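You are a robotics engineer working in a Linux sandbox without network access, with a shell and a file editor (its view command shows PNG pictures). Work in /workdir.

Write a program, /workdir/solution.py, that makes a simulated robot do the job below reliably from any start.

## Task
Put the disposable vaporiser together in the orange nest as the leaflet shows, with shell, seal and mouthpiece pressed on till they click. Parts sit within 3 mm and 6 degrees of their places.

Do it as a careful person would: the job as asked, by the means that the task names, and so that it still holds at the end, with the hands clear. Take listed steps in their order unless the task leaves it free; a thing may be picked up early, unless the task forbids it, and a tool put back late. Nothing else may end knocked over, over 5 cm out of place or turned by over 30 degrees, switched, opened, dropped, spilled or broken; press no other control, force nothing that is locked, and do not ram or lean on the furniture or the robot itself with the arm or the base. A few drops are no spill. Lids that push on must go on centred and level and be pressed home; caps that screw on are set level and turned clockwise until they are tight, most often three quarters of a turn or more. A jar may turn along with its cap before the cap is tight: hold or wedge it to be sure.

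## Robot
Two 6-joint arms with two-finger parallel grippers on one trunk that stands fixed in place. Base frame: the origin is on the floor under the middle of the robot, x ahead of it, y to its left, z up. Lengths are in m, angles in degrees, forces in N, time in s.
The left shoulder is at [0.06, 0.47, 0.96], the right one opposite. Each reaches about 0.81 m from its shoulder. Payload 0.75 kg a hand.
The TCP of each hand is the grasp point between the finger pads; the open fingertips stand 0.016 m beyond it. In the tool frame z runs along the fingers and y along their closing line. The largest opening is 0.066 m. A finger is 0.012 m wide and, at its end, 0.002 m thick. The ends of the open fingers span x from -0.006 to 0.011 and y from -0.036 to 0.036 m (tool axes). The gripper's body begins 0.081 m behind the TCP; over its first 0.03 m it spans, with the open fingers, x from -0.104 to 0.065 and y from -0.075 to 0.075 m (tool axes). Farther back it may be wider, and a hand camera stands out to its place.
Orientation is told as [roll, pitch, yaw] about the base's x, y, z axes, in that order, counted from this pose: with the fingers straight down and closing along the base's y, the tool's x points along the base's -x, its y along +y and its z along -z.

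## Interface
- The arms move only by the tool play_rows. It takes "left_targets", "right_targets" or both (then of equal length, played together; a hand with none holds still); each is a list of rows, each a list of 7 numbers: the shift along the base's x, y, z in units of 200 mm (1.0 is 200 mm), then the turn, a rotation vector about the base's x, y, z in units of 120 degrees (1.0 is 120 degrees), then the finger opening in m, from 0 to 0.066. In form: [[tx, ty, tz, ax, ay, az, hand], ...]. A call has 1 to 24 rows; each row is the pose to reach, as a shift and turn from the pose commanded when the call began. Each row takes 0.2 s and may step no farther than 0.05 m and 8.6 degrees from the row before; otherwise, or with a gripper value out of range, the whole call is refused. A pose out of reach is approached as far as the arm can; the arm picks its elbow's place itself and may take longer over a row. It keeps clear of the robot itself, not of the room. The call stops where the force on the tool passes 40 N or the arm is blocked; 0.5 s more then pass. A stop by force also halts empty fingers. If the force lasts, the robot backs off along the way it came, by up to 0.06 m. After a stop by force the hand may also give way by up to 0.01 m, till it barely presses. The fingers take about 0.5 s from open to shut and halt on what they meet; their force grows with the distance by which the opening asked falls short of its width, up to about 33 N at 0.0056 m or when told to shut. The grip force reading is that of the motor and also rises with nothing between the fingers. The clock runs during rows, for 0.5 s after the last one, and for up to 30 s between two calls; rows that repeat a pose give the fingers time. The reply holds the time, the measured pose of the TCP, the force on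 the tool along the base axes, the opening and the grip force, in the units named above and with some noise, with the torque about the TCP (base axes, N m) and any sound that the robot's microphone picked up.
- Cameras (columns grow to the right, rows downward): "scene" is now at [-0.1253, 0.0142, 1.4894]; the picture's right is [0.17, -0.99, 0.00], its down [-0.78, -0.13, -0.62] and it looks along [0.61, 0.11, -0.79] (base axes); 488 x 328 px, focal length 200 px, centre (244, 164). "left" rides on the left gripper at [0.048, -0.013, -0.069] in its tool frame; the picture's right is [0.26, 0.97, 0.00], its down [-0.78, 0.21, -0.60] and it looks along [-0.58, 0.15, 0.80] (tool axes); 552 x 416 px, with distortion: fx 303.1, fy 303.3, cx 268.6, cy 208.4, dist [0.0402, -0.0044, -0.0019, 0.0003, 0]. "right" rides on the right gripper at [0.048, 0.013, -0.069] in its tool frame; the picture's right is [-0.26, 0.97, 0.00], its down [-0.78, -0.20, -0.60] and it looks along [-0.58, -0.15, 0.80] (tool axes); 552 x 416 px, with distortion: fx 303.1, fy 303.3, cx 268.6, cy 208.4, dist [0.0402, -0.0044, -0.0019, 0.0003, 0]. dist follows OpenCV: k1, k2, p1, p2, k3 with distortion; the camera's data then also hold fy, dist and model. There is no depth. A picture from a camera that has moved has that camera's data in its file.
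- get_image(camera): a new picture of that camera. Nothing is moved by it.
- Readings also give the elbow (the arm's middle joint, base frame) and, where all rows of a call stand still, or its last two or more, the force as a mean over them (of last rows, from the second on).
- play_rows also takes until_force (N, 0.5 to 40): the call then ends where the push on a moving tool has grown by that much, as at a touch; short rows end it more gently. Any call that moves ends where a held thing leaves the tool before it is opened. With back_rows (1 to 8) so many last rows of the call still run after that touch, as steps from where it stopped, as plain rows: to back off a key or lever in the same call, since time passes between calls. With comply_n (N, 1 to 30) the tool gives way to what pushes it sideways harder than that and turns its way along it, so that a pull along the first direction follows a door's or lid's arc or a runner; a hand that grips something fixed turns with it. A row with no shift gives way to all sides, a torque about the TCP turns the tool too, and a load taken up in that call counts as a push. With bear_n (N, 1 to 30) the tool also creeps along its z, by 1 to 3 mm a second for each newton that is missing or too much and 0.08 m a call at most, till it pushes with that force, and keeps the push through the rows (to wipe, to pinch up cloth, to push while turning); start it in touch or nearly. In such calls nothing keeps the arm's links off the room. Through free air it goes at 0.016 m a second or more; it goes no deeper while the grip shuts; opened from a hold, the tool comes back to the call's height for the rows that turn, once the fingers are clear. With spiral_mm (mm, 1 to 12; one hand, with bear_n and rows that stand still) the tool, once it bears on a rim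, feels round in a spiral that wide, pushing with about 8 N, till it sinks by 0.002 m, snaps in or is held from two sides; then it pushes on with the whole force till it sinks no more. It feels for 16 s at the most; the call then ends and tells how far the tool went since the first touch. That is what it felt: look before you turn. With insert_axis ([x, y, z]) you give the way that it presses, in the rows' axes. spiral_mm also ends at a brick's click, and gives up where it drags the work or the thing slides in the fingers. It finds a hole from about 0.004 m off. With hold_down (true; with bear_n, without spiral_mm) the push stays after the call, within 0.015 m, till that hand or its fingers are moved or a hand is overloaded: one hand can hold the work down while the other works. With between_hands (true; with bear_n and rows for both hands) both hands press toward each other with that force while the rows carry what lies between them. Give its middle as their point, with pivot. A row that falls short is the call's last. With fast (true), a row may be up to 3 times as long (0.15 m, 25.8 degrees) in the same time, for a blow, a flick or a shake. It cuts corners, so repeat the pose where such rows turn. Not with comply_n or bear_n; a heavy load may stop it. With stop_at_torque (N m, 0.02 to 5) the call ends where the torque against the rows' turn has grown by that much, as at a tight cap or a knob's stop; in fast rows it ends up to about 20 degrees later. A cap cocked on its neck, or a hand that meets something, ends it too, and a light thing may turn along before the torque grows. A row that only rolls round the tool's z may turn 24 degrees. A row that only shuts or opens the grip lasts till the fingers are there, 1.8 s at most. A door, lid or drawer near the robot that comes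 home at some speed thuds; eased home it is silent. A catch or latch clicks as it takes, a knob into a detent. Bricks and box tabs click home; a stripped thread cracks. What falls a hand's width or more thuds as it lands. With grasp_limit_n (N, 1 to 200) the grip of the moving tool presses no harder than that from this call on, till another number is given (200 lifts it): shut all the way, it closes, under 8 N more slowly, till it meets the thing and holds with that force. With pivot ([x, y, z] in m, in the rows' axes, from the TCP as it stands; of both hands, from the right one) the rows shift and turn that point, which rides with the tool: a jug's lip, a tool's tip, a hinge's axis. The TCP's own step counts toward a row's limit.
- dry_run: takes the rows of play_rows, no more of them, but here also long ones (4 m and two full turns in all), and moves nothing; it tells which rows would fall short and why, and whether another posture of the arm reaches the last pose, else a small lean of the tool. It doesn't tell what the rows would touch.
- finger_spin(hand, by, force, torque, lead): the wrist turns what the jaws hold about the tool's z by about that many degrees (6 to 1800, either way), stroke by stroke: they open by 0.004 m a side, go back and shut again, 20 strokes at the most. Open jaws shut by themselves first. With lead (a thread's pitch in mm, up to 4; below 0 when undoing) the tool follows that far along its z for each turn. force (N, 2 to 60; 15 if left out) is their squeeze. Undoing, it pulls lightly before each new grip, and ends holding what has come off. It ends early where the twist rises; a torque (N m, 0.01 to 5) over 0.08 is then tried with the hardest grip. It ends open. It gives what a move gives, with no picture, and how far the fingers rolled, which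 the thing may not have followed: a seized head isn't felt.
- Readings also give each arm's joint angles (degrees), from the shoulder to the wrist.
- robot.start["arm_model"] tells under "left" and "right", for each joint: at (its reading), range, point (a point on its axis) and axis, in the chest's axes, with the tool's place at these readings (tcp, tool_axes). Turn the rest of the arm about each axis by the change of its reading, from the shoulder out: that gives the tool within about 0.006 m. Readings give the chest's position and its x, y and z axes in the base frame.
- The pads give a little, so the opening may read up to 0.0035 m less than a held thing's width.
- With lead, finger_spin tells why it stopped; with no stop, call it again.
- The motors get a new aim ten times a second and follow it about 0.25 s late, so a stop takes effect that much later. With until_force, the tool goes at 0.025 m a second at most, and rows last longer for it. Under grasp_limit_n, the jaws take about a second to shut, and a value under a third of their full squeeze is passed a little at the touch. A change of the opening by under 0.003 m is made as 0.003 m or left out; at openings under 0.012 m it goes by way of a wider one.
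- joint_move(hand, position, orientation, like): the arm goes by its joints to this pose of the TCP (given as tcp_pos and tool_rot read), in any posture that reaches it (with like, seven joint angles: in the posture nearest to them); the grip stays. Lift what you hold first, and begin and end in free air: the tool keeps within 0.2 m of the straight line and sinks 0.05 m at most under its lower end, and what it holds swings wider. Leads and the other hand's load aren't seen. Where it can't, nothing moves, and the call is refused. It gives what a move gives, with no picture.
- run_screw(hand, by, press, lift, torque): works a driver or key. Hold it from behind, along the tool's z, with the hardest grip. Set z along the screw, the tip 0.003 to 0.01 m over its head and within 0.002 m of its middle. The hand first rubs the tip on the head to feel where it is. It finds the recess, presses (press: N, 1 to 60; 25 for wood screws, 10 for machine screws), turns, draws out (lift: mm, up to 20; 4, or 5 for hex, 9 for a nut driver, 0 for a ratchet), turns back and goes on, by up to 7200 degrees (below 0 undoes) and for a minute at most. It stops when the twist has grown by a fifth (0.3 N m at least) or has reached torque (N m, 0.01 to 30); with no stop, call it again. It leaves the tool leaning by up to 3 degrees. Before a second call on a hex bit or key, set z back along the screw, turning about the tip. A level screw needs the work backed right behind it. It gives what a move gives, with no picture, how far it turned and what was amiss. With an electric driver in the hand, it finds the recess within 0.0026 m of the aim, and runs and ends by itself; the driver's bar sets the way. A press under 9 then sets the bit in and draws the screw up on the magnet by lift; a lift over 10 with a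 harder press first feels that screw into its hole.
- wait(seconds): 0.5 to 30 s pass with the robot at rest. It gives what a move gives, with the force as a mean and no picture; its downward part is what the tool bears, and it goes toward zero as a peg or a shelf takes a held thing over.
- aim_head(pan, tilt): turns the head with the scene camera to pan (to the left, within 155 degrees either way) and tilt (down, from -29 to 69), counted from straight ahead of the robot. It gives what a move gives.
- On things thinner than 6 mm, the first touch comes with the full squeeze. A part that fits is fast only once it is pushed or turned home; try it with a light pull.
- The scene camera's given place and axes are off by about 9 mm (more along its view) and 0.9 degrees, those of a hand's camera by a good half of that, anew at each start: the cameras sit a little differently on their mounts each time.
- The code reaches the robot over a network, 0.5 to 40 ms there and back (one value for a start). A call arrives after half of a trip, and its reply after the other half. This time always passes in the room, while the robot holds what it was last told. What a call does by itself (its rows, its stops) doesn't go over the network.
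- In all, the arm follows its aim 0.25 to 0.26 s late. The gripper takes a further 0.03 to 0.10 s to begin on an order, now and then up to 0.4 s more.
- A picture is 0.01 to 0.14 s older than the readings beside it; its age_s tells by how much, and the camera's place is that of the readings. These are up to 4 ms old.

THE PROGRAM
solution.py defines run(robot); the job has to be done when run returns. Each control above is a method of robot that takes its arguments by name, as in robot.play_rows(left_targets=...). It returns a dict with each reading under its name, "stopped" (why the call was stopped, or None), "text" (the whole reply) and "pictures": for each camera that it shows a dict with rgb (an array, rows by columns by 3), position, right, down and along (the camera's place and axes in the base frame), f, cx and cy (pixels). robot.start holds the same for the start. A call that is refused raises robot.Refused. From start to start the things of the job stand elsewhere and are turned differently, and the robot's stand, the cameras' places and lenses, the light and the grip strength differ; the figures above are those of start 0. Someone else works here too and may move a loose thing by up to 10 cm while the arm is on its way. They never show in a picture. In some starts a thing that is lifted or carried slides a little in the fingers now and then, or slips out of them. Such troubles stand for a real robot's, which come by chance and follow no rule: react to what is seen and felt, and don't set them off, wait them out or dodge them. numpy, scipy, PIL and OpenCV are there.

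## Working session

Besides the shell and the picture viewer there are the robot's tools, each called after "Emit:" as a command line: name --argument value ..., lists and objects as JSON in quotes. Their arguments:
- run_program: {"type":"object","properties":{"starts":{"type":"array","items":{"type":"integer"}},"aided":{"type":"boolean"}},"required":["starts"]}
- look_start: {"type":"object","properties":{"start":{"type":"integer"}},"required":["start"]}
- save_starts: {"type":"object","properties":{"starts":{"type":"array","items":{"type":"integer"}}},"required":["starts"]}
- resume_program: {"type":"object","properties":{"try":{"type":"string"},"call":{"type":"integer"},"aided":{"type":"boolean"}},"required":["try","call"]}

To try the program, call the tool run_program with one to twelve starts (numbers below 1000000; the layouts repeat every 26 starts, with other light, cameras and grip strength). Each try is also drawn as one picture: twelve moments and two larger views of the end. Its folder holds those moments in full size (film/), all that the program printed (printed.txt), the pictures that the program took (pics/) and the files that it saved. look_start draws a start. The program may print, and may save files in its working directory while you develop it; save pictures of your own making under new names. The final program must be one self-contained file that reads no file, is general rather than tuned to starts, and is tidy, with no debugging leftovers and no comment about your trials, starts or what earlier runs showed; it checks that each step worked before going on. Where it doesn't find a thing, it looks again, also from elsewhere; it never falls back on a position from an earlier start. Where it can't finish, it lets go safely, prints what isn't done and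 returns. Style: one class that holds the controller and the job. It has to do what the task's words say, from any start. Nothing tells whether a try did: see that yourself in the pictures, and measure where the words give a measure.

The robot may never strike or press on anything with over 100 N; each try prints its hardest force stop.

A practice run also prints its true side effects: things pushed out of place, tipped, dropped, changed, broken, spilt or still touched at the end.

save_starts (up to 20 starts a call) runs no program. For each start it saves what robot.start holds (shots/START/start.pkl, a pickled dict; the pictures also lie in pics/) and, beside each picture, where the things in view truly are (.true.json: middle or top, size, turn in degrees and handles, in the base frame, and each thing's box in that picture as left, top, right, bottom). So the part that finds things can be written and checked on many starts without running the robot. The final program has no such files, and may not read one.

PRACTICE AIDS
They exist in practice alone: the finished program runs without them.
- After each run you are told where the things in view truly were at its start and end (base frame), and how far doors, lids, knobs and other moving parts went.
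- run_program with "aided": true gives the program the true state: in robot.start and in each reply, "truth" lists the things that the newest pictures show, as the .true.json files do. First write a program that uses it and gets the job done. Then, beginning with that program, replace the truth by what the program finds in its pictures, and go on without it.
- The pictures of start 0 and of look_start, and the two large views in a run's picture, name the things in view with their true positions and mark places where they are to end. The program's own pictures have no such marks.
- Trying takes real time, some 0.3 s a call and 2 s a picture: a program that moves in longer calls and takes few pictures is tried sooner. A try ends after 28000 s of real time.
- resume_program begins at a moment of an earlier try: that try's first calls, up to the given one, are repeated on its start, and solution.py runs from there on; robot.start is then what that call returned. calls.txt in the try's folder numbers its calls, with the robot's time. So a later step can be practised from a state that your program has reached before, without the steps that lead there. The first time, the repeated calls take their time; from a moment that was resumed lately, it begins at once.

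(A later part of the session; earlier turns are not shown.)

```bash
cd /workdir && cat src/f_find.py src/g_plan.py
```

```text
    # ---- finding things

    def blobs(self, hand, picture, mask, least, most):
        """Where the patches of a mask lie on the bench, if their areas in square millimetres fit."""
        camera = self.camera(hand)
        _, _, stats, middles = cv2.connectedComponentsWithStats(np.uint8(mask))
        sight = rays(picture, middles) @ camera[:3, :3].T
        depth = (12 * MM - camera[Z, 3]) / np.minimum(sight[:, Z], -.1)
        area = stats[:, cv2.CC_STAT_AREA] * (depth / picture.f / MM) ** 2
        return [camera[:3, 3] + depth[k] * sight[k] for k in np.argsort(-area) if k and least < area[k] < most]

    def find_station(self, hand):
        """Find the orange nest, which fixes the station's frame."""
        guess = self.anchor['station']
        for x, y, distance in [(0, 0, .32), (-.05, .12, .34), (0, -.1, .34), (-.05, 0, .26), (0, .2, .3)]:
            if not self.view(hand, np.array([x, y, 0]), distance):
                continue
            picture = self.snap(hand)
            orange = cv2.morphologyEx(np.uint8(picture.match[ORANGE] > .5), cv2.MORPH_CLOSE, np.ones((29, 29)))
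            for spot, yaw in product(self.blobs(hand, picture, orange, 300, 6000)[:4], (0, -12, 12)):
                self.anchor['station'] = guess @ shift(*spot[:2]) @ spin(Z, yaw * DEG)
                self.restart('station', spread(np.array([8, 8, 1]), np.array([.2, .2, 3])))
                if self.measure(hand, picture, 'fixture'):
                    return
            self.anchor['station'] = guess
        raise Stuck('the nest was not found')

    def calibrate(self, hand):
        """Learn an arm's errors by looking at the fixture from several sides."""
        side, seen = SIDE[hand], 0
        for distance, x, y, yaw in [(.26, 0, .3, 0), (.2, 0, 0, 90), (.2, .7, .2, 0), (.19, .3, .8, -70),
                                    (.17, .5, .5, 60), (.17, 0, .2, 150), (.2, .2, 1.2, 90), (.22, 1.2, 0, -30)]:
            if self.view(hand, np.array([0, .03, .01]), distance, (x, y * side, -1), yaw * side * DEG):
                picture = self.snap(hand)
                seen += self.measure(hand, picture, 'fixture') & self.measure(hand, picture, 'fingers')
        if seen < 3:
            raise Stuck(f'the {hand} camera could not make out the nest')

    def identify(self, hand, picture, spot, names):
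        """Which of the named parts lies at a spot, and how: (score, name, pose), or None."""
        camera, scene, guesses, fits = self.camera(hand), self.scene(hand), [], []
        scene = {name: body for name, body in scene.items() if name not in names}
        for name in names:
            for tilt in PARTS[name].tilts:
                for yaw in range(0, 360 if tilt % 180 else 180, 15):
                    pose = inv(camera) @ resting(name, tilt, *spot[:2], yaw * DEG)
                    moved, score = slide(picture, {**scene, name: (MESHES[name], pose)}, name, 16)
                    sight = rays(picture, project(picture, pose[None, :3, 3]) + moved)[0]
                    pose[:3, 3] = sight * (camera[Z, :3] @ pose[:3, 3]) / (camera[Z, :3] @ sight)
                    guesses.append((score, name, tilt, yaw, pose))
        axes = np.kron(np.eye(2), camera[:3, :3])
        covariance = axes.T @ np.diag(spread(np.array([1.5, 1.5, 2]), np.array([3, 3, 7])) ** 2) @ axes
        while guesses and len(fits) < 4:
            score, name, tilt, yaw, pose = max(guesses, key=lambda guess: guess[0])
            guesses = [g for g in guesses if g[1:3] != (name, tilt) or np.cos((g[3] - yaw) * DEG) < .8]
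            if score < .6:
                break
            found = fit(picture, {**scene, name: (MESHES[name], pose)}, name, covariance, camera)
            if found.points < 30 or found.quality < .6:
                fits.append((0, name, pose))
                continue
            _, score = slide(picture, {**scene, name: (MESHES[name], found.pose)}, name, 1)
            pose = camera @ found.pose
            fits.append((found.quality + 2 * score - .02 * found.surprise, name,
                         resting(name, tilt, *pose[:2, 3], np.arctan2(pose[Y, X], pose[X, X]))))
        best = max(fits, key=lambda entry: entry[0], default=(0,))
        return best if best[0] else None

    def scan(self, hand, wanted):
        """Take a picture and look in it for the wanted parts."""
        picture = self.orient(hand)
        known = cv2.dilate(paint(picture, self.scene(hand)), np.ones((7, 7))) > 0
        for colour in {PARTS[name].colour for name in wanted}:
            alike = [name for name in PARTS if PARTS[name].colour == colour and name not in self.home]
            mask = cv2.morphologyEx(np.uint8((picture.match[colour] > .5) & ~known), cv2.MORPH_OPEN, np.ones((5, 5)))
            for spot in self.blobs(hand, picture, mask, 250, 6000):
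                if spot[X] < BENCH_FRONT - 15 * MM or clearance(spot[None], 0, FURNITURE) < 0:
                    continue
                best = self.identify(hand, picture, spot, alike)
                if best and best[1] in wanted and best[1] not in self.holder:
                    self.believe(best[1], best[2], play_at_rest(*best[1:], 4, 5))
                    if not self.measure(hand, picture, best[1]):
                        del self.holder[best[1]]

    def nearer_hand(self, point):
        return 'left' if carry(self.local('station'), np.array([point]))[0, Y] > -.02 else 'right'

    def search(self, names, near=None):
        """Look over the bench till the parts are found, first closely at a point if one is given."""
        for name in names:
            self.holder.pop(name, None)
        spots = [np.array([x, y, 0]) for y in (.24, .08, -.08, -.24, -.38, .38) for x in (-.13, .03)]
        if near is not None:
            spots = sorted([near * [1, 1, 0], *spots], key=lambda spot: norm(spot - near))
        views = list(product([(.26, (0, 0, -1)), (.2, (.4, .3, -1)), (.22, (.1, -.5, -1))], spots))
        for (distance, toward), spot in [((.17, (0, 0, -1)), spots[0])] * (near is not None) + views:
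            wanted, hand = [name for name in names if name not in self.holder], self.nearer_hand(spot)
            if wanted and self.view(hand, spot, distance, toward):
                self.scan(hand, wanted)
        for name in names:
            if name not in self.holder:
                raise Stuck(f'the {name} was not found')

    def locate(self, name):
        """Make sure of where a part is that no hand holds."""
        spot = self.where(name)[:3, 3]
        if min(norm(spot[:2]), norm(spot[:2] - CORE_IN_HOLDER[:2, 3])) < 15 * MM:
            hand = self.working or self.nearer_hand(spot)
            for toward in [(.7, 0, -1), (.4, .8, -1), (.4, -.8, -1)]:
                if self.view(hand, spot, .15, toward) and self.look(hand, name):
                    return
        self.search([name], spot)

    def prepare(self):
        for hand in SIDE:
            self.take_command(hand)
        for hand in SIDE:
            self.park(hand)
        for hand in SIDE:
            picture = self.snap(hand)
            self.measure(hand, picture, 'fingers')
            grey = picture.rgb[cv2.erode(paint(picture, {'fingers': self.scene(hand)['fingers']}), np.ones((15, 15))) > 0]
            tint = np.median((grey + 1) / (grey.mean(1, keepdims=True) + 1), 0)
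            self.arms[hand].tint = np.clip(tint, .88, 1.12) ** .7
        self.find_station('left')
        self.believe('core', CORE_IN_HOLDER, spread(.5, .7))
        for hand in reversed(SIDE):
            self.calibrate(hand)
        self.search([name for name in PARTS if name != 'core'])

    # ---- planning

    def effort(self, name, hand, places, grasps, widths, spare=TAKE_GAP, rise=30 * MM):
        """How awkward it is to hold a part by each grasp at each place; infinite where it cannot be done."""
        poses = places[:, None] @ grasps
        cost = np.full(poses.shape[:2], np.inf)
        place, grasp = np.nonzero((poses[..., Z, Z] < -.35) & (np.abs(poses[..., Z, Y]) < .33))
        poses = poses[place, grasp]
        if not len(poses):
            return cost
        stages = np.array([poses, poses @ shift(z=-HOVER), shift(z=rise) @ poses])
        q = self.joints(hand, stages)
        margin = joint_margin(q).min(0)
        k = (margin > 2 * DEG) & (np.ptp(q, axis=0).max(1) < 60 * DEG)
        room, boxes = np.inf, self.obstacles(name)
        for stage, extra in [(0, 0), (0, spare), (1, spare)]:
            points = HAND.points + HAND.opens * (widths[grasp[k], None, None] + extra)
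            room = np.minimum(room, clearance(carry(stages[stage, k], points), HAND.room, boxes, 10 * MM))
        lean = np.arccos(-poses[k, Z, Z].clip(-1, 1))
        cost[place[k], grasp[k]] = np.where(room > .5 * MM, (
            1.5 * lean ** 2 + 2 * np.exp(-margin[k] / (7 * DEG)) + 2 * np.exp(-room / (2.5 * MM))
            + 30 * poses[k, Z, Y] ** 2 + .1 * q[0, k, 5] ** 2 + .1 * q[0, k, 3] ** 2), np.inf)
        return cost

    def seats(self, name):
        """The poses that a part may end in: all but the core fit either way round."""
        return PARTS[name].seat @ spin(Z, np.array([0] if name == 'core' else [0, np.pi]))

    def stops(self, name):
        """Free places on the bench where a part can be put down to be taken anew."""
        grid = np.array([[x, y, 0] for x in (-150, -115, -80) for y in range(-260, 261, 20)]) * MM
        room, spots = np.min([distance(grid + [0, 0, pose[Z, 3]], pose, half)
                              for pose, half in self.obstacles(name)], 0), []
        for k in np.argsort(-room):
            if room[k] > norm(PARTS[name].half) + 8 * MM and all(norm(grid[k] - spot) > 65 * MM for spot in spots):
                spots.append(grid[k])
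        return np.array([resting(name, PARTS[name].tilts[0], *spot[:2], yaw * DEG)
                         for spot in spots for yaw in range(0, 360, 20)])

    def routes(self, name):
        """The cost of getting a part home from each grasp of each hand, and from each stop."""
        part, stops = PARTS[name], self.stops(name)
        held = np.array([2 * self.effort(name, hand, self.seats(name), part.grasps, part.widths,
                                         LEAVE_GAP, part.rims[0] + 15 * MM).min(0) for hand in SIDE])
        at_stop = np.array([self.effort(name, hand, stops, part.grasps, part.widths) for hand in SIDE])
        for _ in range(3):
            rest = STOP_COST + (at_stop + held[:, None]).min((0, 2))
            held = np.minimum(held, (at_stop + rest[:, None]).min(1))
        return Record(held=held, stops=stops, rest=rest)

    def choose_grasp(self, name, routes):
        """The hand, grasp and width for taking a part up; at need the hand is canted or twisted to get at it."""
        part, place, options = PARTS[name], self.where(name)[None], []
        for (side, hand), cant, twist in product(enumerate(SIDE), (0, -14, 14), (0, -18, 18)):
            grasps = (part.grasps @ shift(z=15 * MM) @ spin(X, cant * DEG) @ spin(Z, twist * DEG)
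                      @ shift(z=-(18 if cant else 15) * MM))
            cost = self.effort(name, hand, place, grasps, part.widths)[0] + routes.held[side]
            k = cost.argmin()
            options.append((cost[k] + 4 * bool(cant) + 3.5 * bool(twist), hand, grasps[k], part.widths[k]))
        cost, *choice = min(options, key=lambda option: option[0])
        if cost == np.inf:
            raise Stuck(f'no way was found to take the {name}')
        return choice

    def choose_place(self, name, routes, aside):
        """Where to bring a held part next, and whether that is its seat."""
        hand, seats = self.holder[name], self.seats(name)
        grip = inv(self.local(name))[None], np.array([self.gap(hand)])
        cost = np.r_[2 * self.effort(name, hand, seats, *grip, LEAVE_GAP, PARTS[name].rims[0] + 15 * MM)[:, 0]
                     + 100 * aside, self.effort(name, hand, routes.stops, *grip)[:, 0] + routes.rest]
        if cost.min() == np.inf:
            raise Stuck(f'no place was found for the {name}')
        return np.concatenate([seats, routes.stops])[cost.argmin()], cost.argmin() < len(seats) and not aside
```

```bash
cd /workdir && cat src/h_work.py dev.py solution.py
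```

```text
    # ---- handling

    def gap(self, hand):
        return self.reading[f'{hand}_finger_gap']

    def take(self, name, routes):
        """Pick a part up."""
        hand, grasp, width = self.choose_grasp(name, routes)
        self.set_grip(hand, width + TAKE_GAP)
        self.travel(hand, self.joints(hand, self.where(name) @ grasp @ shift(z=-HOVER)))
        planned = self.where(name)
        for back in (HOVER / 2, 0):
            if not self.look(hand, name) or norm(between(planned, self.where(name)) / spread(8, 10)) > 1:
                raise Hitch(f'the {name} is not where it was')
            self.glide(hand, self.where(name) @ grasp @ shift(z=-back))
        self.look(hand, name)
        self.settle(hand, self.where(name) @ grasp, MM)
        self.set_grip(hand, 0)
        if not -6 * MM < self.gap(hand) - width < 4 * MM:
            self.open_up(hand, width + TAKE_GAP)
            raise Hitch(f'the {name} was missed')
        held, rise = inv(self.tool(hand)) @ self.where(name), self.rise_for(name)
        across = max(np.vstack([held[:3, :3].T, -held[:3, :3].T]), key=lambda axis: axis[Y])
        squaring = np.r_[0, -held[Y, 3], 0, np.cross(across, [0, .7, 0])]
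        deviations = spread(np.array([1, .5, 1]), np.array([1.5, 1, 1.5])) + .5 * np.abs(squaring)
        self.believe(name, nudge(held, squaring), deviations, hand)
        self.glide(hand, shift(z=rise) @ self.tool(hand))
        self.check_hold(name)

    def rise_for(self, name):
        """How far a part has to go straight up to be free of the nest or whatever it stands in."""
        place, part = self.where(name)[:3, 3], PARTS[name]
        return max(30 * MM, (part.seat[Z, 3] + part.rims[0] + 10 * MM - place[Z]) * (norm(place[:2]) < 15 * MM))

    def check_hold(self, name):
        """See how a part lies in the fingers by now."""
        hand = self.holder[name]
        if self.gap(hand) < 8 * MM:
            raise Hitch(f'the {name} has left the fingers')
        self.look(hand, name)

    def grip_at(self, name, place):
        """The tool pose that puts a held part at a place."""
        return place @ inv(self.local(name))

    def open_up(self, hand, gap):
        self.set_grip(hand, gap)
        self.glide(hand, self.tool(hand) @ shift(z=-HOVER / 2))

    def let_go(self, name, place):
        hand = self.holder[name]
        self.believe(name, place, spread(.6, .6))
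        self.open_up(hand, self.gap(hand) + LEAVE_GAP)

    def put_down(self, name, place):
        hand = self.holder[name]
        self.travel(hand, self.joints(hand, self.grip_at(name, shift(z=25 * MM) @ place)))
        self.check_hold(name)
        self.glide(hand, self.grip_at(name, shift(z=-MM) @ place))
        self.let_go(name, place)

    def lower(self, name, place, height):
        """Lower a held part to a height over a place; False if something keeps it up."""
        self.glide(self.holder[name], self.grip_at(name, shift(z=height) @ place), 5 * MM)
        return self.where(name)[Z, 3] < place[Z, 3] + max(height, -MM) + 3.5 * MM

    def insert(self, name, seat):
        """Line a held part up over its seat and slide it in; where it meets a rim, lift it and aim anew."""
        hand, rims = self.holder[name], PARTS[name].rims
        self.travel(hand, self.joints(hand, self.grip_at(name, shift(z=rims[0] + 15 * MM) @ seat)))
        for x, y in np.array([(0, 0), (0, 0), (1, 0), (-1, 0), (0, 1), (0, -1)]) * MM:
            aim = shift(x, y) @ seat
            self.check_hold(name)
            for rim in rims:
                self.lower(name, aim, rim + 4 * MM)
                self.check_hold(name)
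                self.settle(hand, self.grip_at(name, shift(z=rim + 4 * MM) @ aim), .6 * MM)
                if not self.lower(name, aim, rim - 6 * MM):
                    break
            else:
                if self.lower(name, aim, -2 * MM):
                    return self.let_go(name, seat)
            self.glide(hand, self.grip_at(name, shift(z=rims[0] + 12 * MM) @ seat))
        raise Hitch(f'the {name} does not go in')

    def press(self, name):
        """Push on a seated part with the fingertips, ever harder, till it clicks."""
        part, place = PARTS[name], self.where(name)
        gaps = np.full(len(part.presses), part.press_gap)
        cost = np.array([self.effort(name, hand, (shift(z=5 * MM) @ place)[None], part.presses, gaps, 0)[0]
                         for hand in SIDE])
        if cost.min() == np.inf:
            raise Stuck(f'the {name} is out of reach')
        side, k = np.unravel_index(cost.argmin(), cost.shape)
        hand = list(SIDE)[side]
        self.travel(hand, self.joints(hand, shift(z=30 * MM) @ place @ part.presses[k]))
        self.look(hand, name)
        self.set_grip(hand, part.press_gap)
        self.glide(hand, shift(z=6 * MM) @ self.where(name) @ part.presses[k])
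        self.look(hand, name)
        pose = self.where(name) @ part.presses[k]
        self.settle(hand, shift(z=6 * MM) @ pose, .7 * MM)
        self.glide(hand, pose)
        q = self.joints(hand, pose)
        frames = links(hand, q)
        lead = joint_torques(hand, frames, (frames[-1] @ shift(z=17 * MM))[:3, 3], [0, 0, -1]) / JOINT_STIFFNESS
        for force in range(4, 35, 3):
            self.follow(hand, [q + force * lead])
            if self.clicked or self.reading[f'{hand}_wrist_force'][Z] > 32:
                break
        self.glide(hand, shift(z=25 * MM) @ pose)
        self.set_grip(hand, WIDE_OPEN)
        if not self.clicked:
            raise Hitch(f'the {name} did not click')

    # ---- the steps

    def seat_of(self, name):
        """The seat that a part is in, or None."""
        return next((seat for seat in self.seats(name)
                     if norm(between(seat, self.where(name)) / spread(3, 6)) < 1), None)

    def recover(self, name):
        """After a hitch, note a part that has left the fingers and get a halted arm clear."""
        hand = self.working
        if self.holder.get(name) and self.gap(hand) < 8 * MM:
            self.believe(name, self.where(name), spread(10, 10))
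        if self.arms[hand].halted:
            self.glide(hand, shift(z=self.rise_for(name) if self.held(hand) else 30 * MM) @ self.tool(hand))
            self.take_command(hand)

    def crowds_nest(self, name):
        return norm(self.where(name)[:2, 3]) < 60 * MM

    def move_part(self, name, aside=False):
        """Get a part home, or just aside from the nest, checking after each move what has become of it."""
        self.clicked, hitches = False, []
        for _ in range(14):
            try:
                if not self.holder[name]:
                    self.locate(name)
                    if aside and not self.crowds_nest(name):
                        return None
                    seat = self.seat_of(name)
                    if seat is not None:
                        if PARTS[name].clicks and not self.clicked:
                            self.press(name)
                        self.believe(name, seat, spread(.5, .4))
                        return self.home.append(name)
                routes = self.routes(name)
                if not self.holder[name]:
                    self.take(name, routes)
                place, home = self.choose_place(name, routes, aside)
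                (self.insert if home else self.put_down)(name, place)
            except Hitch as hitch:
                hitches.append(str(hitch))
                self.recover(name)
        raise Stuck(f'the {name} could not be fitted: ' + '; '.join(dict.fromkeys(hitches)))

    def run(self):
        try:
            self.prepare()
            for name in filter(self.crowds_nest, PARTS):
                self.move_part(name, aside=True)
            for name in PARTS:
                self.move_part(name)
        except (Stuck, self.robot.Refused) as trouble:
            print(f'Stopped, as {trouble}.')
        if self.working:
            self.park(self.working)
        print('Not fitted:', [name for name in PARTS if name not in self.home])


def run(robot):
    VaporiserJob(robot).run()
"""development wrapper: logs overlays and states"""
import sys,os,pickle,time,copy
sys.path.insert(0,'/workdir')
import vape
from vape import *
np.set_printoptions(precision=2,suppress=True,linewidth=200)
U=1/spread(1,1)
NAMES={'end cap':'end cap','core':'filled core','shell':'teal shell','seal':'top seal','mouthpiece':'mouthpiece'}
def overlay(job,hand,pic,names,sc=2,scene=None,gamma=.7,boxes=()):
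    im=cv2.resize(np.uint8(255*(pic.rgb[:,:,::-1].clip(0,255)/255)**gamma),None,fx=sc,fy=sc,interpolation=cv2.INTER_CUBIC)
    scene=scene or job.scene(hand); cam=job.camera(hand)
    for n in names:
        if n not in scene: continue
        e=visible_edges(pic,scene,n,cam)
        if e is None: continue
        for p in (e.pixels+.5)*sc-.5: cv2.circle(im,(int(p[0]*4+.5),int(p[1]*4+.5)),3,(255,0,255),-1,cv2.LINE_AA,2)
    for T,h in boxes:
        c=np.array(list(product(*[(-a,a) for a in h]))); P=carry(inv(cam)@T,c)
        for i in range(8):
            for b in(1,2,4):
                if i&b: continue
                L=np.linspace(P[i],P[i|b],40); L=L[L[:,2]>.03]
                if len(L)>1: cv2.polylines(im,[np.int32(project(pic,L)*sc)],False,(0,255,255),1,cv2.LINE_AA)
    return im
class Tap:
    def __init__(s,r): s.r=r; s.start=r.start; s.Refused=getattr(r,'Refused',Exception); s.shot=None; s.truth={}; s.n=0; s.note(r.start)
    def note(s,rep):
        t=rep.get('truth') or []
        for q in (t.get('things',[]) if isinstance(t,dict) else t): s.truth[q['name']]=q
    def __getattr__(s,k):
        f=getattr(s.r,k)
        def g(**kw):
            rep=f(**kw); s.n+=1; s.note(rep)
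            if k=='get_image': s.shot=rep['pictures'][kw['camera']]
            if rep.get('stopped') or any(w in rep['text'].lower() for w in('sound','click','thud','heard','hear ','short')): 
                t='  [c%d %s] '%(s.n,k)+' / '.join(l for l in rep['text'].split('\n') if not l.startswith(('left','right','chest','head pan','clock')))[:300]; open('log.txt','a').write(t+'\n')
                if 'heard: snap' not in t: print(t[:150])
            return rep
        return g
class Dev(VaporiserJob):
    verbose=False; true_station=None
    def __init__(s,robot):
        super().__init__(Tap(robot)); s.log=[]; s.events=[]; os.makedirs('dbg',exist_ok=True)
    def mem(s): return copy.deepcopy({k:({a:b for a,b in v.items() if a not in('pictures','arm_model','truth')} if k=='reading' else v) for k,v in s.__dict__.items() if k not in('robot','log','events')})
    def snap(s,hand):
        p=super().snap(hand); s.k=getattr(s,'k',-1)+1
        pickle.dump(dict(hand=hand,shot={**s.robot.shot,'rgb':cv2.imencode('.png',s.robot.shot['rgb'])[1]},mem=s.mem(),truth=s.robot.truth,call=s.robot.n),open('dbg/%03d.pkl'%s.k,'wb')); return p
    def match(s,hand,picture,name):
        f=super().match(hand,picture,name); s.fits=getattr(s,'fits',[])+[f]
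        if f.points: f.step=between(s.in_view(hand,name),f.pose)
        return f
    def measure(s,hand,picture,name,slack=None):
        s.fits=[]; ok=super().measure(hand,picture,name,slack); F=[f for f in s.fits if f.points]; s.fits=[]
        if F:
            s.events.append(dict(k=s.k,hand=hand,name=name,ok=ok,fits=F,q=s.read_joints(hand)))
            s.say('  pic%d c%d %s %-10s %s '%(s.k,s.robot.n,hand[0],name,'ok ' if ok else 'BAD')+' || '.join('n%d q%.2f m%.2f s%.1f %s'%(f.points,f.quality,f.merit,f.surprise,np.round(f.step*U,1)) for f in F)+s.err(name))
        return ok
    def say(s,t,loud=False):
        open('log.txt','a').write(t+'\n')
        if loud or s.verbose: print(t)
    def err(s,n):
        if n not in s.holder or NAMES[n] not in s.robot.truth or s.true_station is None: return ''
        t=s.robot.truth[NAMES[n]]; W=s.where(n); tl=np.degrees(np.arccos(W[2,2].clip(-1,1))); dy=(np.degrees(np.arctan2(W[1,0],W[0,0]))-t['yaw']+90)%180-90
        return ' ERR %s y%.0f t%.0f'%(np.round((W[:3,3]-np.array(t['centre'])+s.true_station[:3,3])*1e3,1),dy,tl-t['tilt'])
    def trace(s,k,a):
        n=a[0] if a and isinstance(a[0],str) else None; W=s.where(n) if n in s.holder else None
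        s.say('%s %s c%d t%.0f pic%d %s'%(k.upper(),n or '',s.robot.n,s.reading['clock'],getattr(s,'k',0),'' if W is None else '%s at %s tilt%.0f'%(s.holder[n],np.round(W[:3,3]*1e3,1),np.degrees(np.arccos(W[2,2].clip(-1,1))))))
    def recover(s,name):
        s.say('HITCH c%d pic%d %s'%(s.robot.n,s.k,sys.exc_info()[1]),True); super().recover(name)
    def move_part(s,name,aside=False):
        if name in s.home: return
        s.ck(name.replace(' ','')+'_aside'*aside); super().move_part(name,aside)
    def prepare(s):
        if not s.resume(): super().prepare()
    def choose_grasp(s,n,r):
        h,g,w=super().choose_grasp(n,r); T=s.where(n)@g; s.say('  grasp %s lean%.0f w%.0f q%s'%(h,np.degrees(np.arccos(-T[2,2].clip(-1,1))),w*1e3,np.round(s.joints(h,T)/DEG))); return h,g,w
    def glide(s,hand,pose,*a,**k):
        r=super().glide(hand,pose,*a,**k); s.say('    glide c%d miss%s F%s%s'%(s.robot.n,np.round(between(pose,s.tool(hand))*U,1),np.round(s.reading[hand+'_wrist_force']),' TOUCH' if r else '')); return r
    def true(s,name):
        t=s.robot.truth[NAMES[name]]; return shift(*t['centre'])@spin(Z,t['yaw']*DEG)@spin(X,t['tilt']*DEG)
    def ck(s,label):
        pickle.dump(dict(mem=s.mem(),n=s.robot.n,truth=s.robot.truth),open('ck_%s.pkl'%label,'wb')); s.say('CK %s call %d clock %.0f'%(label,s.robot.n,s.reading['clock']))
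    def resume(s):
        import glob
        r=s.robot.start
        if r['clock']<1:
            try: c=s.true('core')[:3,3]; s.true_station=shift(c[0]+.01,c[1]-.13,.76)
            except KeyError: s.true_station=None
            return None
        best=None
        for f in glob.glob('/workdir/runs/*/ck_*.pkl'):
            d=pickle.load(open(f,'rb')); m=d['mem']['reading']; e=abs(m['clock']-r['clock'])*.001+sum(norm(np.subtract(m[h+'_tcp_pos'],r[h+'_tcp_pos'])) for h in SIDE)
            if best is None or e<best[0]: best=(e,f,d)
        e,f,d=best; print('RESUME',f,'%.4f'%e); s.__dict__.update(d['mem']); s.reading=r; s.robot.n=d['n']; s.robot.truth={**d['truth'],**s.robot.truth}; return f.split('ck_')[1][:-4]
    def st(s,label,hand,*names):
        r=s.reading; o='%-8s c%d F%s gap%.1f g%.0f'%(label,s.robot.n,np.round(r[hand+'_wrist_force']).astype(int),r[hand+'_finger_gap']*1e3,r[hand+'_gripper_force'])
        for n in names:
            W=s.where(n); o+=' | %s bel %s yaw%.1f tilt%.1f'%(n[-5:],np.round(W[:3,3]*1e3,1),np.degrees(np.arctan2(W[1,0],W[0,0])),np.degrees(np.arccos(W[2,2].clip(-1,1))))
            t=s.robot.truth.get(NAMES[n])
            if t: o+=' TRUE %s yaw%.1f tilt%.1f'%(np.round((np.array(t['centre'])-s.true_station[:3,3])*1e3,1),t['yaw'],t['tilt'])
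        print(o)
    def save(s): pickle.dump(s.events,open('events.pkl','wb'))
def _wrap(k):
    def g(s,*a,**kw):
        s.trace(k,a); return getattr(VaporiserJob,k)(s,*a,**kw)
    setattr(Dev,k,g)
for _k in ('take','put_down','insert','press','let_go','locate','search'): _wrap(_k)
def load(run,k):
    import glob
    d=pickle.load(open(glob.glob('/workdir/runs/'+('%03d_*'%run if isinstance(run,int) else '%03d_start%d'%run))[0]+'/dbg/%03d.pkl'%k,'rb')); j=VaporiserJob.__new__(VaporiserJob); j.__dict__.update(d['mem']); j.truth=d['truth']
    shot={**d['shot'],'rgb':cv2.imdecode(d['shot']['rgb'],1)}; j.shot=shot
    return j,d['hand'],develop(shot,j.arms[d['hand']].tint)
def grid(ims,cols):
    h=max(i.shape[0] for i in ims); w=max(i.shape[1] for i in ims); S=np.zeros(((len(ims)+cols-1)//cols*h,cols*w,3),np.uint8)
    for k,i in enumerate(ims): r,c=divmod(k,cols); S[r*h:r*h+i.shape[0],c*w:c*w+i.shape[1]]=i
    return S
def report(j):
    for n in j.holder:
        if NAMES[n] not in j.robot.truth: continue
        T=j.true(n); E=j.local('station')@j.where(n); c=j.robot.core0 if hasattr(j.robot,'core0') else None
        T=inv(j.true_station)@T; d=min((between(T@spin(Z,a),j.where(n)) for a in(0,np.pi)),key=lambda d:norm(d[3:])); print('   ERR',n,d*U)
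import sys
sys.path.insert(0,'/workdir')
from dev import *
def run(robot):
    j=Dev(robot)
    try: j.run()
    except Exception:
        import traceback; print(traceback.format_exc()[-500:])
    j.save()
```

```bash
cd /workdir && cut -c1-220 runs/021_start9/log.txt | grep -v "fixture " | tail -60; echo ======; cut -c1-220 runs/021_start21/log.txt | grep -v "fixture " | tail -22; cat sh.py
```

```text
    glide c259 miss[ 0.2 -0.7  1.2 -0.1  0.1  0.1] F[ 3. -4. -2.]
    glide c261 miss[ 0.9 -0.2  1.   0.1 -0.1 -0.1] F[-0. -0. -4.]
  pic80 c262 l shell      ok  n83 q0.98 m0.77 s0.9 [ 0.1  0.   0.   0.1 -0.   0.1] ERR [-0.4  0.5  0.3] y0 t0
  pic80 c262 l seal       ok  n120 q0.97 m0.52 s0.9 [-0.2  0.6  0.1 -0.6  0.6  0.6] || n120 q0.98 m0.52 s0.4 [-0.2  0.5 -0.  -0.9  0.5  0.7] ERR [-0.1 -0.4  0.1] y0 t1
INSERT seal c262 t556 pic80 left at [-79.1  26.6  42.1] tilt1
  pic81 c265 l shell      ok  n133 q0.72 m0.44 s1.4 [ 0.2  0.3 -0.1  0.2  0.  -0.1] ERR [-0.3  0.5  0.3] y0 t0
  pic81 c265 l seal       ok  n121 q0.90 m0.48 s3.3 [ 0.  -0.  -0.7  0.  -0.9 -0.3] || n118 q0.97 m0.50 s0.7 [-0.1  0.  -1.  -0.1 -1.9 -0.5] ERR [-0.5  0.8  0.3] y-0 t-1
    glide c266 miss[ 0.2  0.1 -1.2  0.2  0.2  0.1] F[ 1. -2.  2.]
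  pic82 c267 l shell      ok  n145 q0.76 m0.52 s0.9 [-0.1  0.1 -0.1  0.1  0.   0.1] ERR [-0.3  0.5  0.3] y0 t0
  pic82 c267 l seal       ok  n107 q0.97 m0.50 s1.3 [ 0.  -0.  -0.2  0.  -0.4 -0.1] || n103 q1.00 m0.50 s0.3 [-0.  -0.  -0.3 -0.1 -0.9 -0.3] ERR [-0.7  0.2 -0. ] y-1 t-1
    glide c268 miss[-0.4 -0.4 -0.5  0.   0.2  0. ] F[ 1. -1.  2.]
    glide c269 miss[ 0.1 -0.9  2.3 -0.2 -0.   0. ] F[ 2. -3. 10.]
LET_GO seal c269 t568 pic82 left at [ 0.1 -0.9 94.3] tilt0
    glide c271 miss[-0.2  0.2  1.8  0.  -0.1 -0.1] F[-0. -0. -4.]
LOCATE seal c271 t572 pic82 None at [ 0.  0. 94.] tilt0
  pic83 c273 l shell      ok  n177 q0.88 m0.64 s2.3 [ 0.4  0.3  0.1  0.  -0.2 -0. ] ERR [-0.3  0.5  0.3] y0 t0
  pic83 c273 l seal       ok  n69 q0.87 m0.67 s2.2 [ 0.2 -0.4 -1.2  0.3  0.5  0.5] || n74 q0.85 m0.66 s0.5 [ 0.3 -0.4 -1.2  0.1  0.9  0.7] ERR [-0.1  0.5 -0. ] y1 t1
PRESS seal c273 t575 pic83 None at [-0.1  0.5 95. ] tilt1
  pic84 c276 l shell      ok  n127 q0.89 m0.56 s1.7 [-0.2  0.1  0.2  0.3  0.   0. ] ERR [-0.3  0.4  0.3] y0 t0
  pic84 c276 l seal       ok  n138 q0.74 m0.58 s3.5 [-0.1  0.6 -0.3 -1.2 -0.9  0.1] || n139 q0.74 m0.60 s0.8 [-0.   0.8 -0.5 -2.4 -1.5  0.3] ERR [0.1 0.3 0.3] y0 t1
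    glide c278 miss[ 0.7  0.4  0.6 -0.   0.  -0.1] F[ 1. -2.  2.]
  pic85 c279 l shell      ok  n133 q0.92 m0.60 s1.7 [-0.2  0.2  0.   0.2  0.1  0.1] ERR [-0.3  0.4  0.3] y0 t0
  pic85 c279 l seal       ok  n92 q0.68 m0.48 s1.5 [-0.1 -0.   0.1 -0.6 -0.1  0.3] || n100 q0.64 m0.47 s0.8 [ 0.   0.2  0.4 -2.8  0.   1.2] ERR [0.1 0.3 0.2] y0 t2
    glide c280 miss[ 0.1  0.  -0.4  0.2 -0.  -0.1] F[ 6. -6. -0.]
    glide c281 miss[ 0.1 -0.5  0.3  0.3 -0.   0. ] F[ 1. -2.  4.]
  [c284 play_rows] heard: snap
    glide c285 miss[ 0.8 -0.1  1.1  0.  -0.   0. ] F[-1. -1. -3.]
CK mouthpiece call 286 clock 597
LOCATE mouthpiece c286 t597 pic85 None at [ -60.9 -149.3   10.9] tilt113
SEARCH  c286 t597 pic85 
  pic86 c291 r mouthpiece ok  n142 q0.94 m0.64 s3.3 [-0.3 -0.4  1.7 -0.3  0.1 -0.1] ERR [ 0.6  0.  -0.4] y0 t0
TAKE mouthpiece c291 t611 pic86 None at [ -60.4 -149.    10.6] tilt113
  grasp right lean3 w40 q[ 52.  43.  78.  -2.  59. -77.]
  pic87 c295 r mouthpiece ok  n158 q1.00 m0.53 s1.0 [ 0.1 -0.2  0.1  0.3 -0.2 -0.1] || n158 q1.00 m0.53 s0.8 [ 0.1 -0.2  0.1  0.3 -0.3 -0.1] ERR [ 0.6  0.  -0.5] y-0 t0
    glide c296 miss[-0.3  1.7 -0.2  0.1  0.   0.1] F[1. 1. 2.]
  pic88 c297 r mouthpiece ok  n155 q0.98 m0.47 s1.2 [-0.   0.3 -0.3  0.  -0.1 -0.1] || n155 q0.98 m0.47 s0.9 [-0.   0.3 -0.3  0.  -0.1 -0.1] ERR [ 0.6  0.  -0.4] y-0 t0
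    glide c298 miss[ 0.5  0.7 -0.2 -0.   0.1 -0.1] F[0. 1. 2.]
  pic89 c299 r mouthpiece ok  n146 q0.90 m0.45 s1.6 [ 0.3 -0.1 -0.5  0.1  0.1  0. ] || n145 q0.91 m0.46 s0.8 [ 0.3 -0.1 -0.5  0.2  0.2  0.1] ERR [ 0.5 -0.1 -0.3] y-0 t0
    glide c300 miss[ 1.8  0.6 -0.2  0.  -0.3 -0.1] F[ 4.  6. -2.]
    glide c301 miss[-0.2  0.5 -0.1  0.2 -0.   0. ] F[ 4.  5. -2.]
    glide c302 miss[ 0.3  0.2 -0.2 -0.2  0.2 -0.2] F[-5. -6.  2.]
    glide c304 miss[ 0.2 -0.7  0.6  0.  -0.1 -0.2] F[ 0.  0. -4.]
  pic90 c305 r mouthpiece ok  n109 q0.92 m0.47 s0.5 [-0.1 -0.1 -0.3  0.3  0.   0.6] || n109 q0.92 m0.47 s0.2 [-0.1 -0.1 -0.3  0.3  0.   0.6] ERR [ 0.   0.  -0.4] y0 t1
PUT_DOWN mouthpiece c305 t638 pic90 right at [ -60.  -150.    41.6] tilt114
  pic91 c307 r mouthpiece ok  n109 q0.83 m0.42 s0.2 [ 0.   0.   0.  -0.  -0.  -0.1] || n109 q0.84 m0.42 s0.0 [ 0.   0.   0.  -0.  -0.1 -0.1] ERR [-1.1 -0.9  0.1] y0 t1
    glide c308 miss[-1.5  0.7  0.6 -0.1  0.2  0. ] F[0. 0. 2.]
LET_GO mouthpiece c308 t645 pic91 right at [-151.5 -179.3   10.7] tilt113
    glide c310 miss[-0.3  1.   1.7 -0.1 -0.2  0. ] F[ 0. -1. -4.]
LOCATE mouthpiece c310 t648 pic91 None at [-150.  -180.    11.1] tilt113
SEARCH  c310 t648 pic91 
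  pic92 c312 r mouthpiece ok  n141 q0.96 m0.54 s2.0 [-0.2 -0.3  1.3  0.  -0.2  0.2] ERR [-0.4 -0.4 -0.2] y-0 t0
TAKE mouthpiece c312 t650 pic92 None at [-151.4 -179.4   10.8] tilt113
  grasp left lean53 w40 q[  57.   52.   79.   78.   40. -112.]
  pic93 c318 l mouthpiece ok  n155 q0.56 m0.32 s3.1 [ 0.6 -0.5  0.4 -1.2 -0.  -0.1] || n157 q0.56 m0.33 s2.8 [ 0.6 -0.6  0.7 -1.6 -0.  -0.1] ERR [-0.2 -0.6 -0.3] y-0 t1
    glide c319 miss[-0.4 -0.  -1.4  0.4  0.1 -0. ] F[-3.  6.  3.]
  pic94 c320 l mouthpiece ok  n160 q0.53 m0.32 s1.9 [ 0.3  0.3  0.4 -0.5 -0.1 -0. ] || n130 q0.37 m0.26 s4.1 [-3.7 -1.8 20.3 -0.4  2.4  0.5] ERR [-0.  -0.8 -0.2] y-0 t1
    glide c321 miss[-0.4  0.6 -1.5  0.2  0.2  0.4] F[-3.  6.  4.]
  pic95 c322 l mouthpiece BAD n136 q0.33 m0.19 s1.2 [-0.2  0.3 -0.1 -0.2 -0.2  0.1] || n128 q0.17 m0.22 s4.7 [-0.2  2.2 -1.9 -0.6  1.7  0.3] ERR [-0.  -0.8 -0.2] y-0 t1
    glide c324 miss[ 0.   0.5 -1.4  0.4 -0.2 -0.1] F[ 2. -5. -4.]
  pic96 c325 l mouthpiece ok  n92 q0.50 m0.16 s2.6 [-0.7  0.8  1.1  1.8 -2.3  0. ] || n58 q0.53 m0.24 s4.2 [ 0.5  6.2 -8.6 14.7  7.5  4.5] ERR [2.4 6.8 5.4] y5 t-15
======
    glide c154 miss[ 0.  -0.8 -0.6 -0.   0.2  0.2] F[-0.  0.  2.]
    glide c155 miss[-0.1 -0.5  1.9 -0.2 -0.   0.1] F[ 1. -2.  7.]
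LET_GO core c155 t351 pic50 left at [-0.1 -0.6 51.9] tilt0
    glide c157 miss[-1.9  0.7 -0.3  0.1  0.4  0.2] F[ 9. -6. -1.]
LOCATE core c157 t354 pic50 None at [ 0.  0. 52.] tilt0
  pic51 c159 l core       ok  n167 q0.92 m0.60 s1.8 [-0.5  0.8 -0.7  0.   0.1 -0.1] || n164 q0.90 m0.60 s0.4 [-0.5  0.9 -0.9  0.2  0.6 -0.4] ERR [-1.3  0.2  0.7] y0 t0
CK shell call 159 clock 357
LOCATE shell c159 t357 pic51 None at [ 41.1 135.3  14.1] tilt89
SEARCH  c159 t357 pic51 
  pic52 c163 l shell      ok  n256 q0.91 m0.76 s0.6 [-0.1  0.2 -1.   1.7  0.2 -0.1] ERR [-0.1 -0.1  1.4] y0 t-2
TAKE shell c163 t369 pic52 None at [ 41.9 134.9  13.4] tilt88
  grasp left lean22 w40 q[ 14.  43.  82.  28.  42. 129.]
  pic53 c167 l shell      ok  n236 q0.94 m0.74 s1.3 [-0.2 -0.1  0.4 -0.5 -0.2 -0.3] || n237 q0.93 m0.74 s0.3 [-0.2 -0.1  0.4 -0.7 -0.1 -0.3] ERR [-0.  -0.1  1.1] y0 t-1
    glide c168 miss[-1.3  0.5 -1.5 -0.1  0.3 -0.2] F[-6.  2.  1.]
  pic54 c169 l shell      ok  n241 q0.91 m0.72 s0.8 [ 0.   0.  -0.1 -0.2 -0.2 -0.1] || n241 q0.91 m0.72 s0.1 [ 0.   0.  -0.1 -0.3 -0.2 -0.1] ERR [ 0.  -0.1  1.2] y0 t-1
    glide c170 miss[ 1.4  0.7 -0.  -0.   0.2  0.4] F[-7.  2.  3.]
  pic55 c171 l shell      ok  n257 q0.88 m0.64 s1.3 [-0.1  0.  -0.3 -0.4 -0.1  0. ] || n260 q0.88 m0.64 s0.2 [-0.1  0.  -0.3 -0.5 -0.1  0. ] ERR [ 0.  -0.   1.2] y0 t-1
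    glide c172 miss[ 0.6  1.5  0.5 -0.  -0.1 -0.1] F[ 8. -2. -4.]
    glide c173 miss[-0.4  1.1 -0.4  0.2 -0.1 -0.1] F[-8.  3.  3.]
    glide c174 miss[-0.5  0.8 -1.   0.1  0.2  0.1] F[-7.  2.  3.]
    glide c176 miss[-0.3  1.3 -0.9  0.4  0.2  0.1] F[-1.  1. -4.]
  pic56 c177 l shell      ok  n241 q0.83 m0.60 s6.2 [ 0.3  0.8 -3.5 -1.2 -5.  -5.1] || n240 q0.84 m0.60 s2.3 [ 0.3  0.8 -3.5 -1.1 -5.2 -5.1] ERR [-0.3 -0.2  0.7] y-0 t-0
from dev import *
# usage: sh.py run[:start] k1,k2.. [names] [scale]
import sys
a=sys.argv[1].split(':'); run=int(a[0]) if len(a)==1 else (int(a[0]),int(a[1]))
names=sys.argv[3].split(',') if len(sys.argv)>3 and sys.argv[3]!='-' else list(PARTS)
ks=[int(k) for k in sys.argv[2].split(',')]; ims=[]; sc=float(sys.argv[4]) if len(sys.argv)>4 else 2
for k in ks:
    j,h,p=load(run,k)
    for n in ['fixture']+[n for n in names if n in j.holder]: j.measure(h,p,n)
    im=overlay(j,h,p,names,sc=sc)
    n=next((n for n in names if n in j.holder),None)
    if n and sc>1:
        c=project(p,j.in_view(h,n)[:3,3])*sc; w=400 if len(ks)>2 else 600; x,y=np.clip((c-w/2).astype(int),0,[im.shape[1]-w,im.shape[0]-w]); im=im[y:y+w,x:x+w].copy()
    cv2.putText(im,str(k),(4,16),0,.6,(0,255,255),2); ims.append(im)
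cv2.imwrite('v/a.png',grid(ims,min(len(ks),3 if sc>1 else 2)))
```

```bash
cd /workdir && export OMP_NUM_THREADS=1 OPENBLAS_NUM_THREADS=1 && python sh.py 21:9 90,92,93,94,95,96 mouthpiece 2
```

```text
(no output)
```

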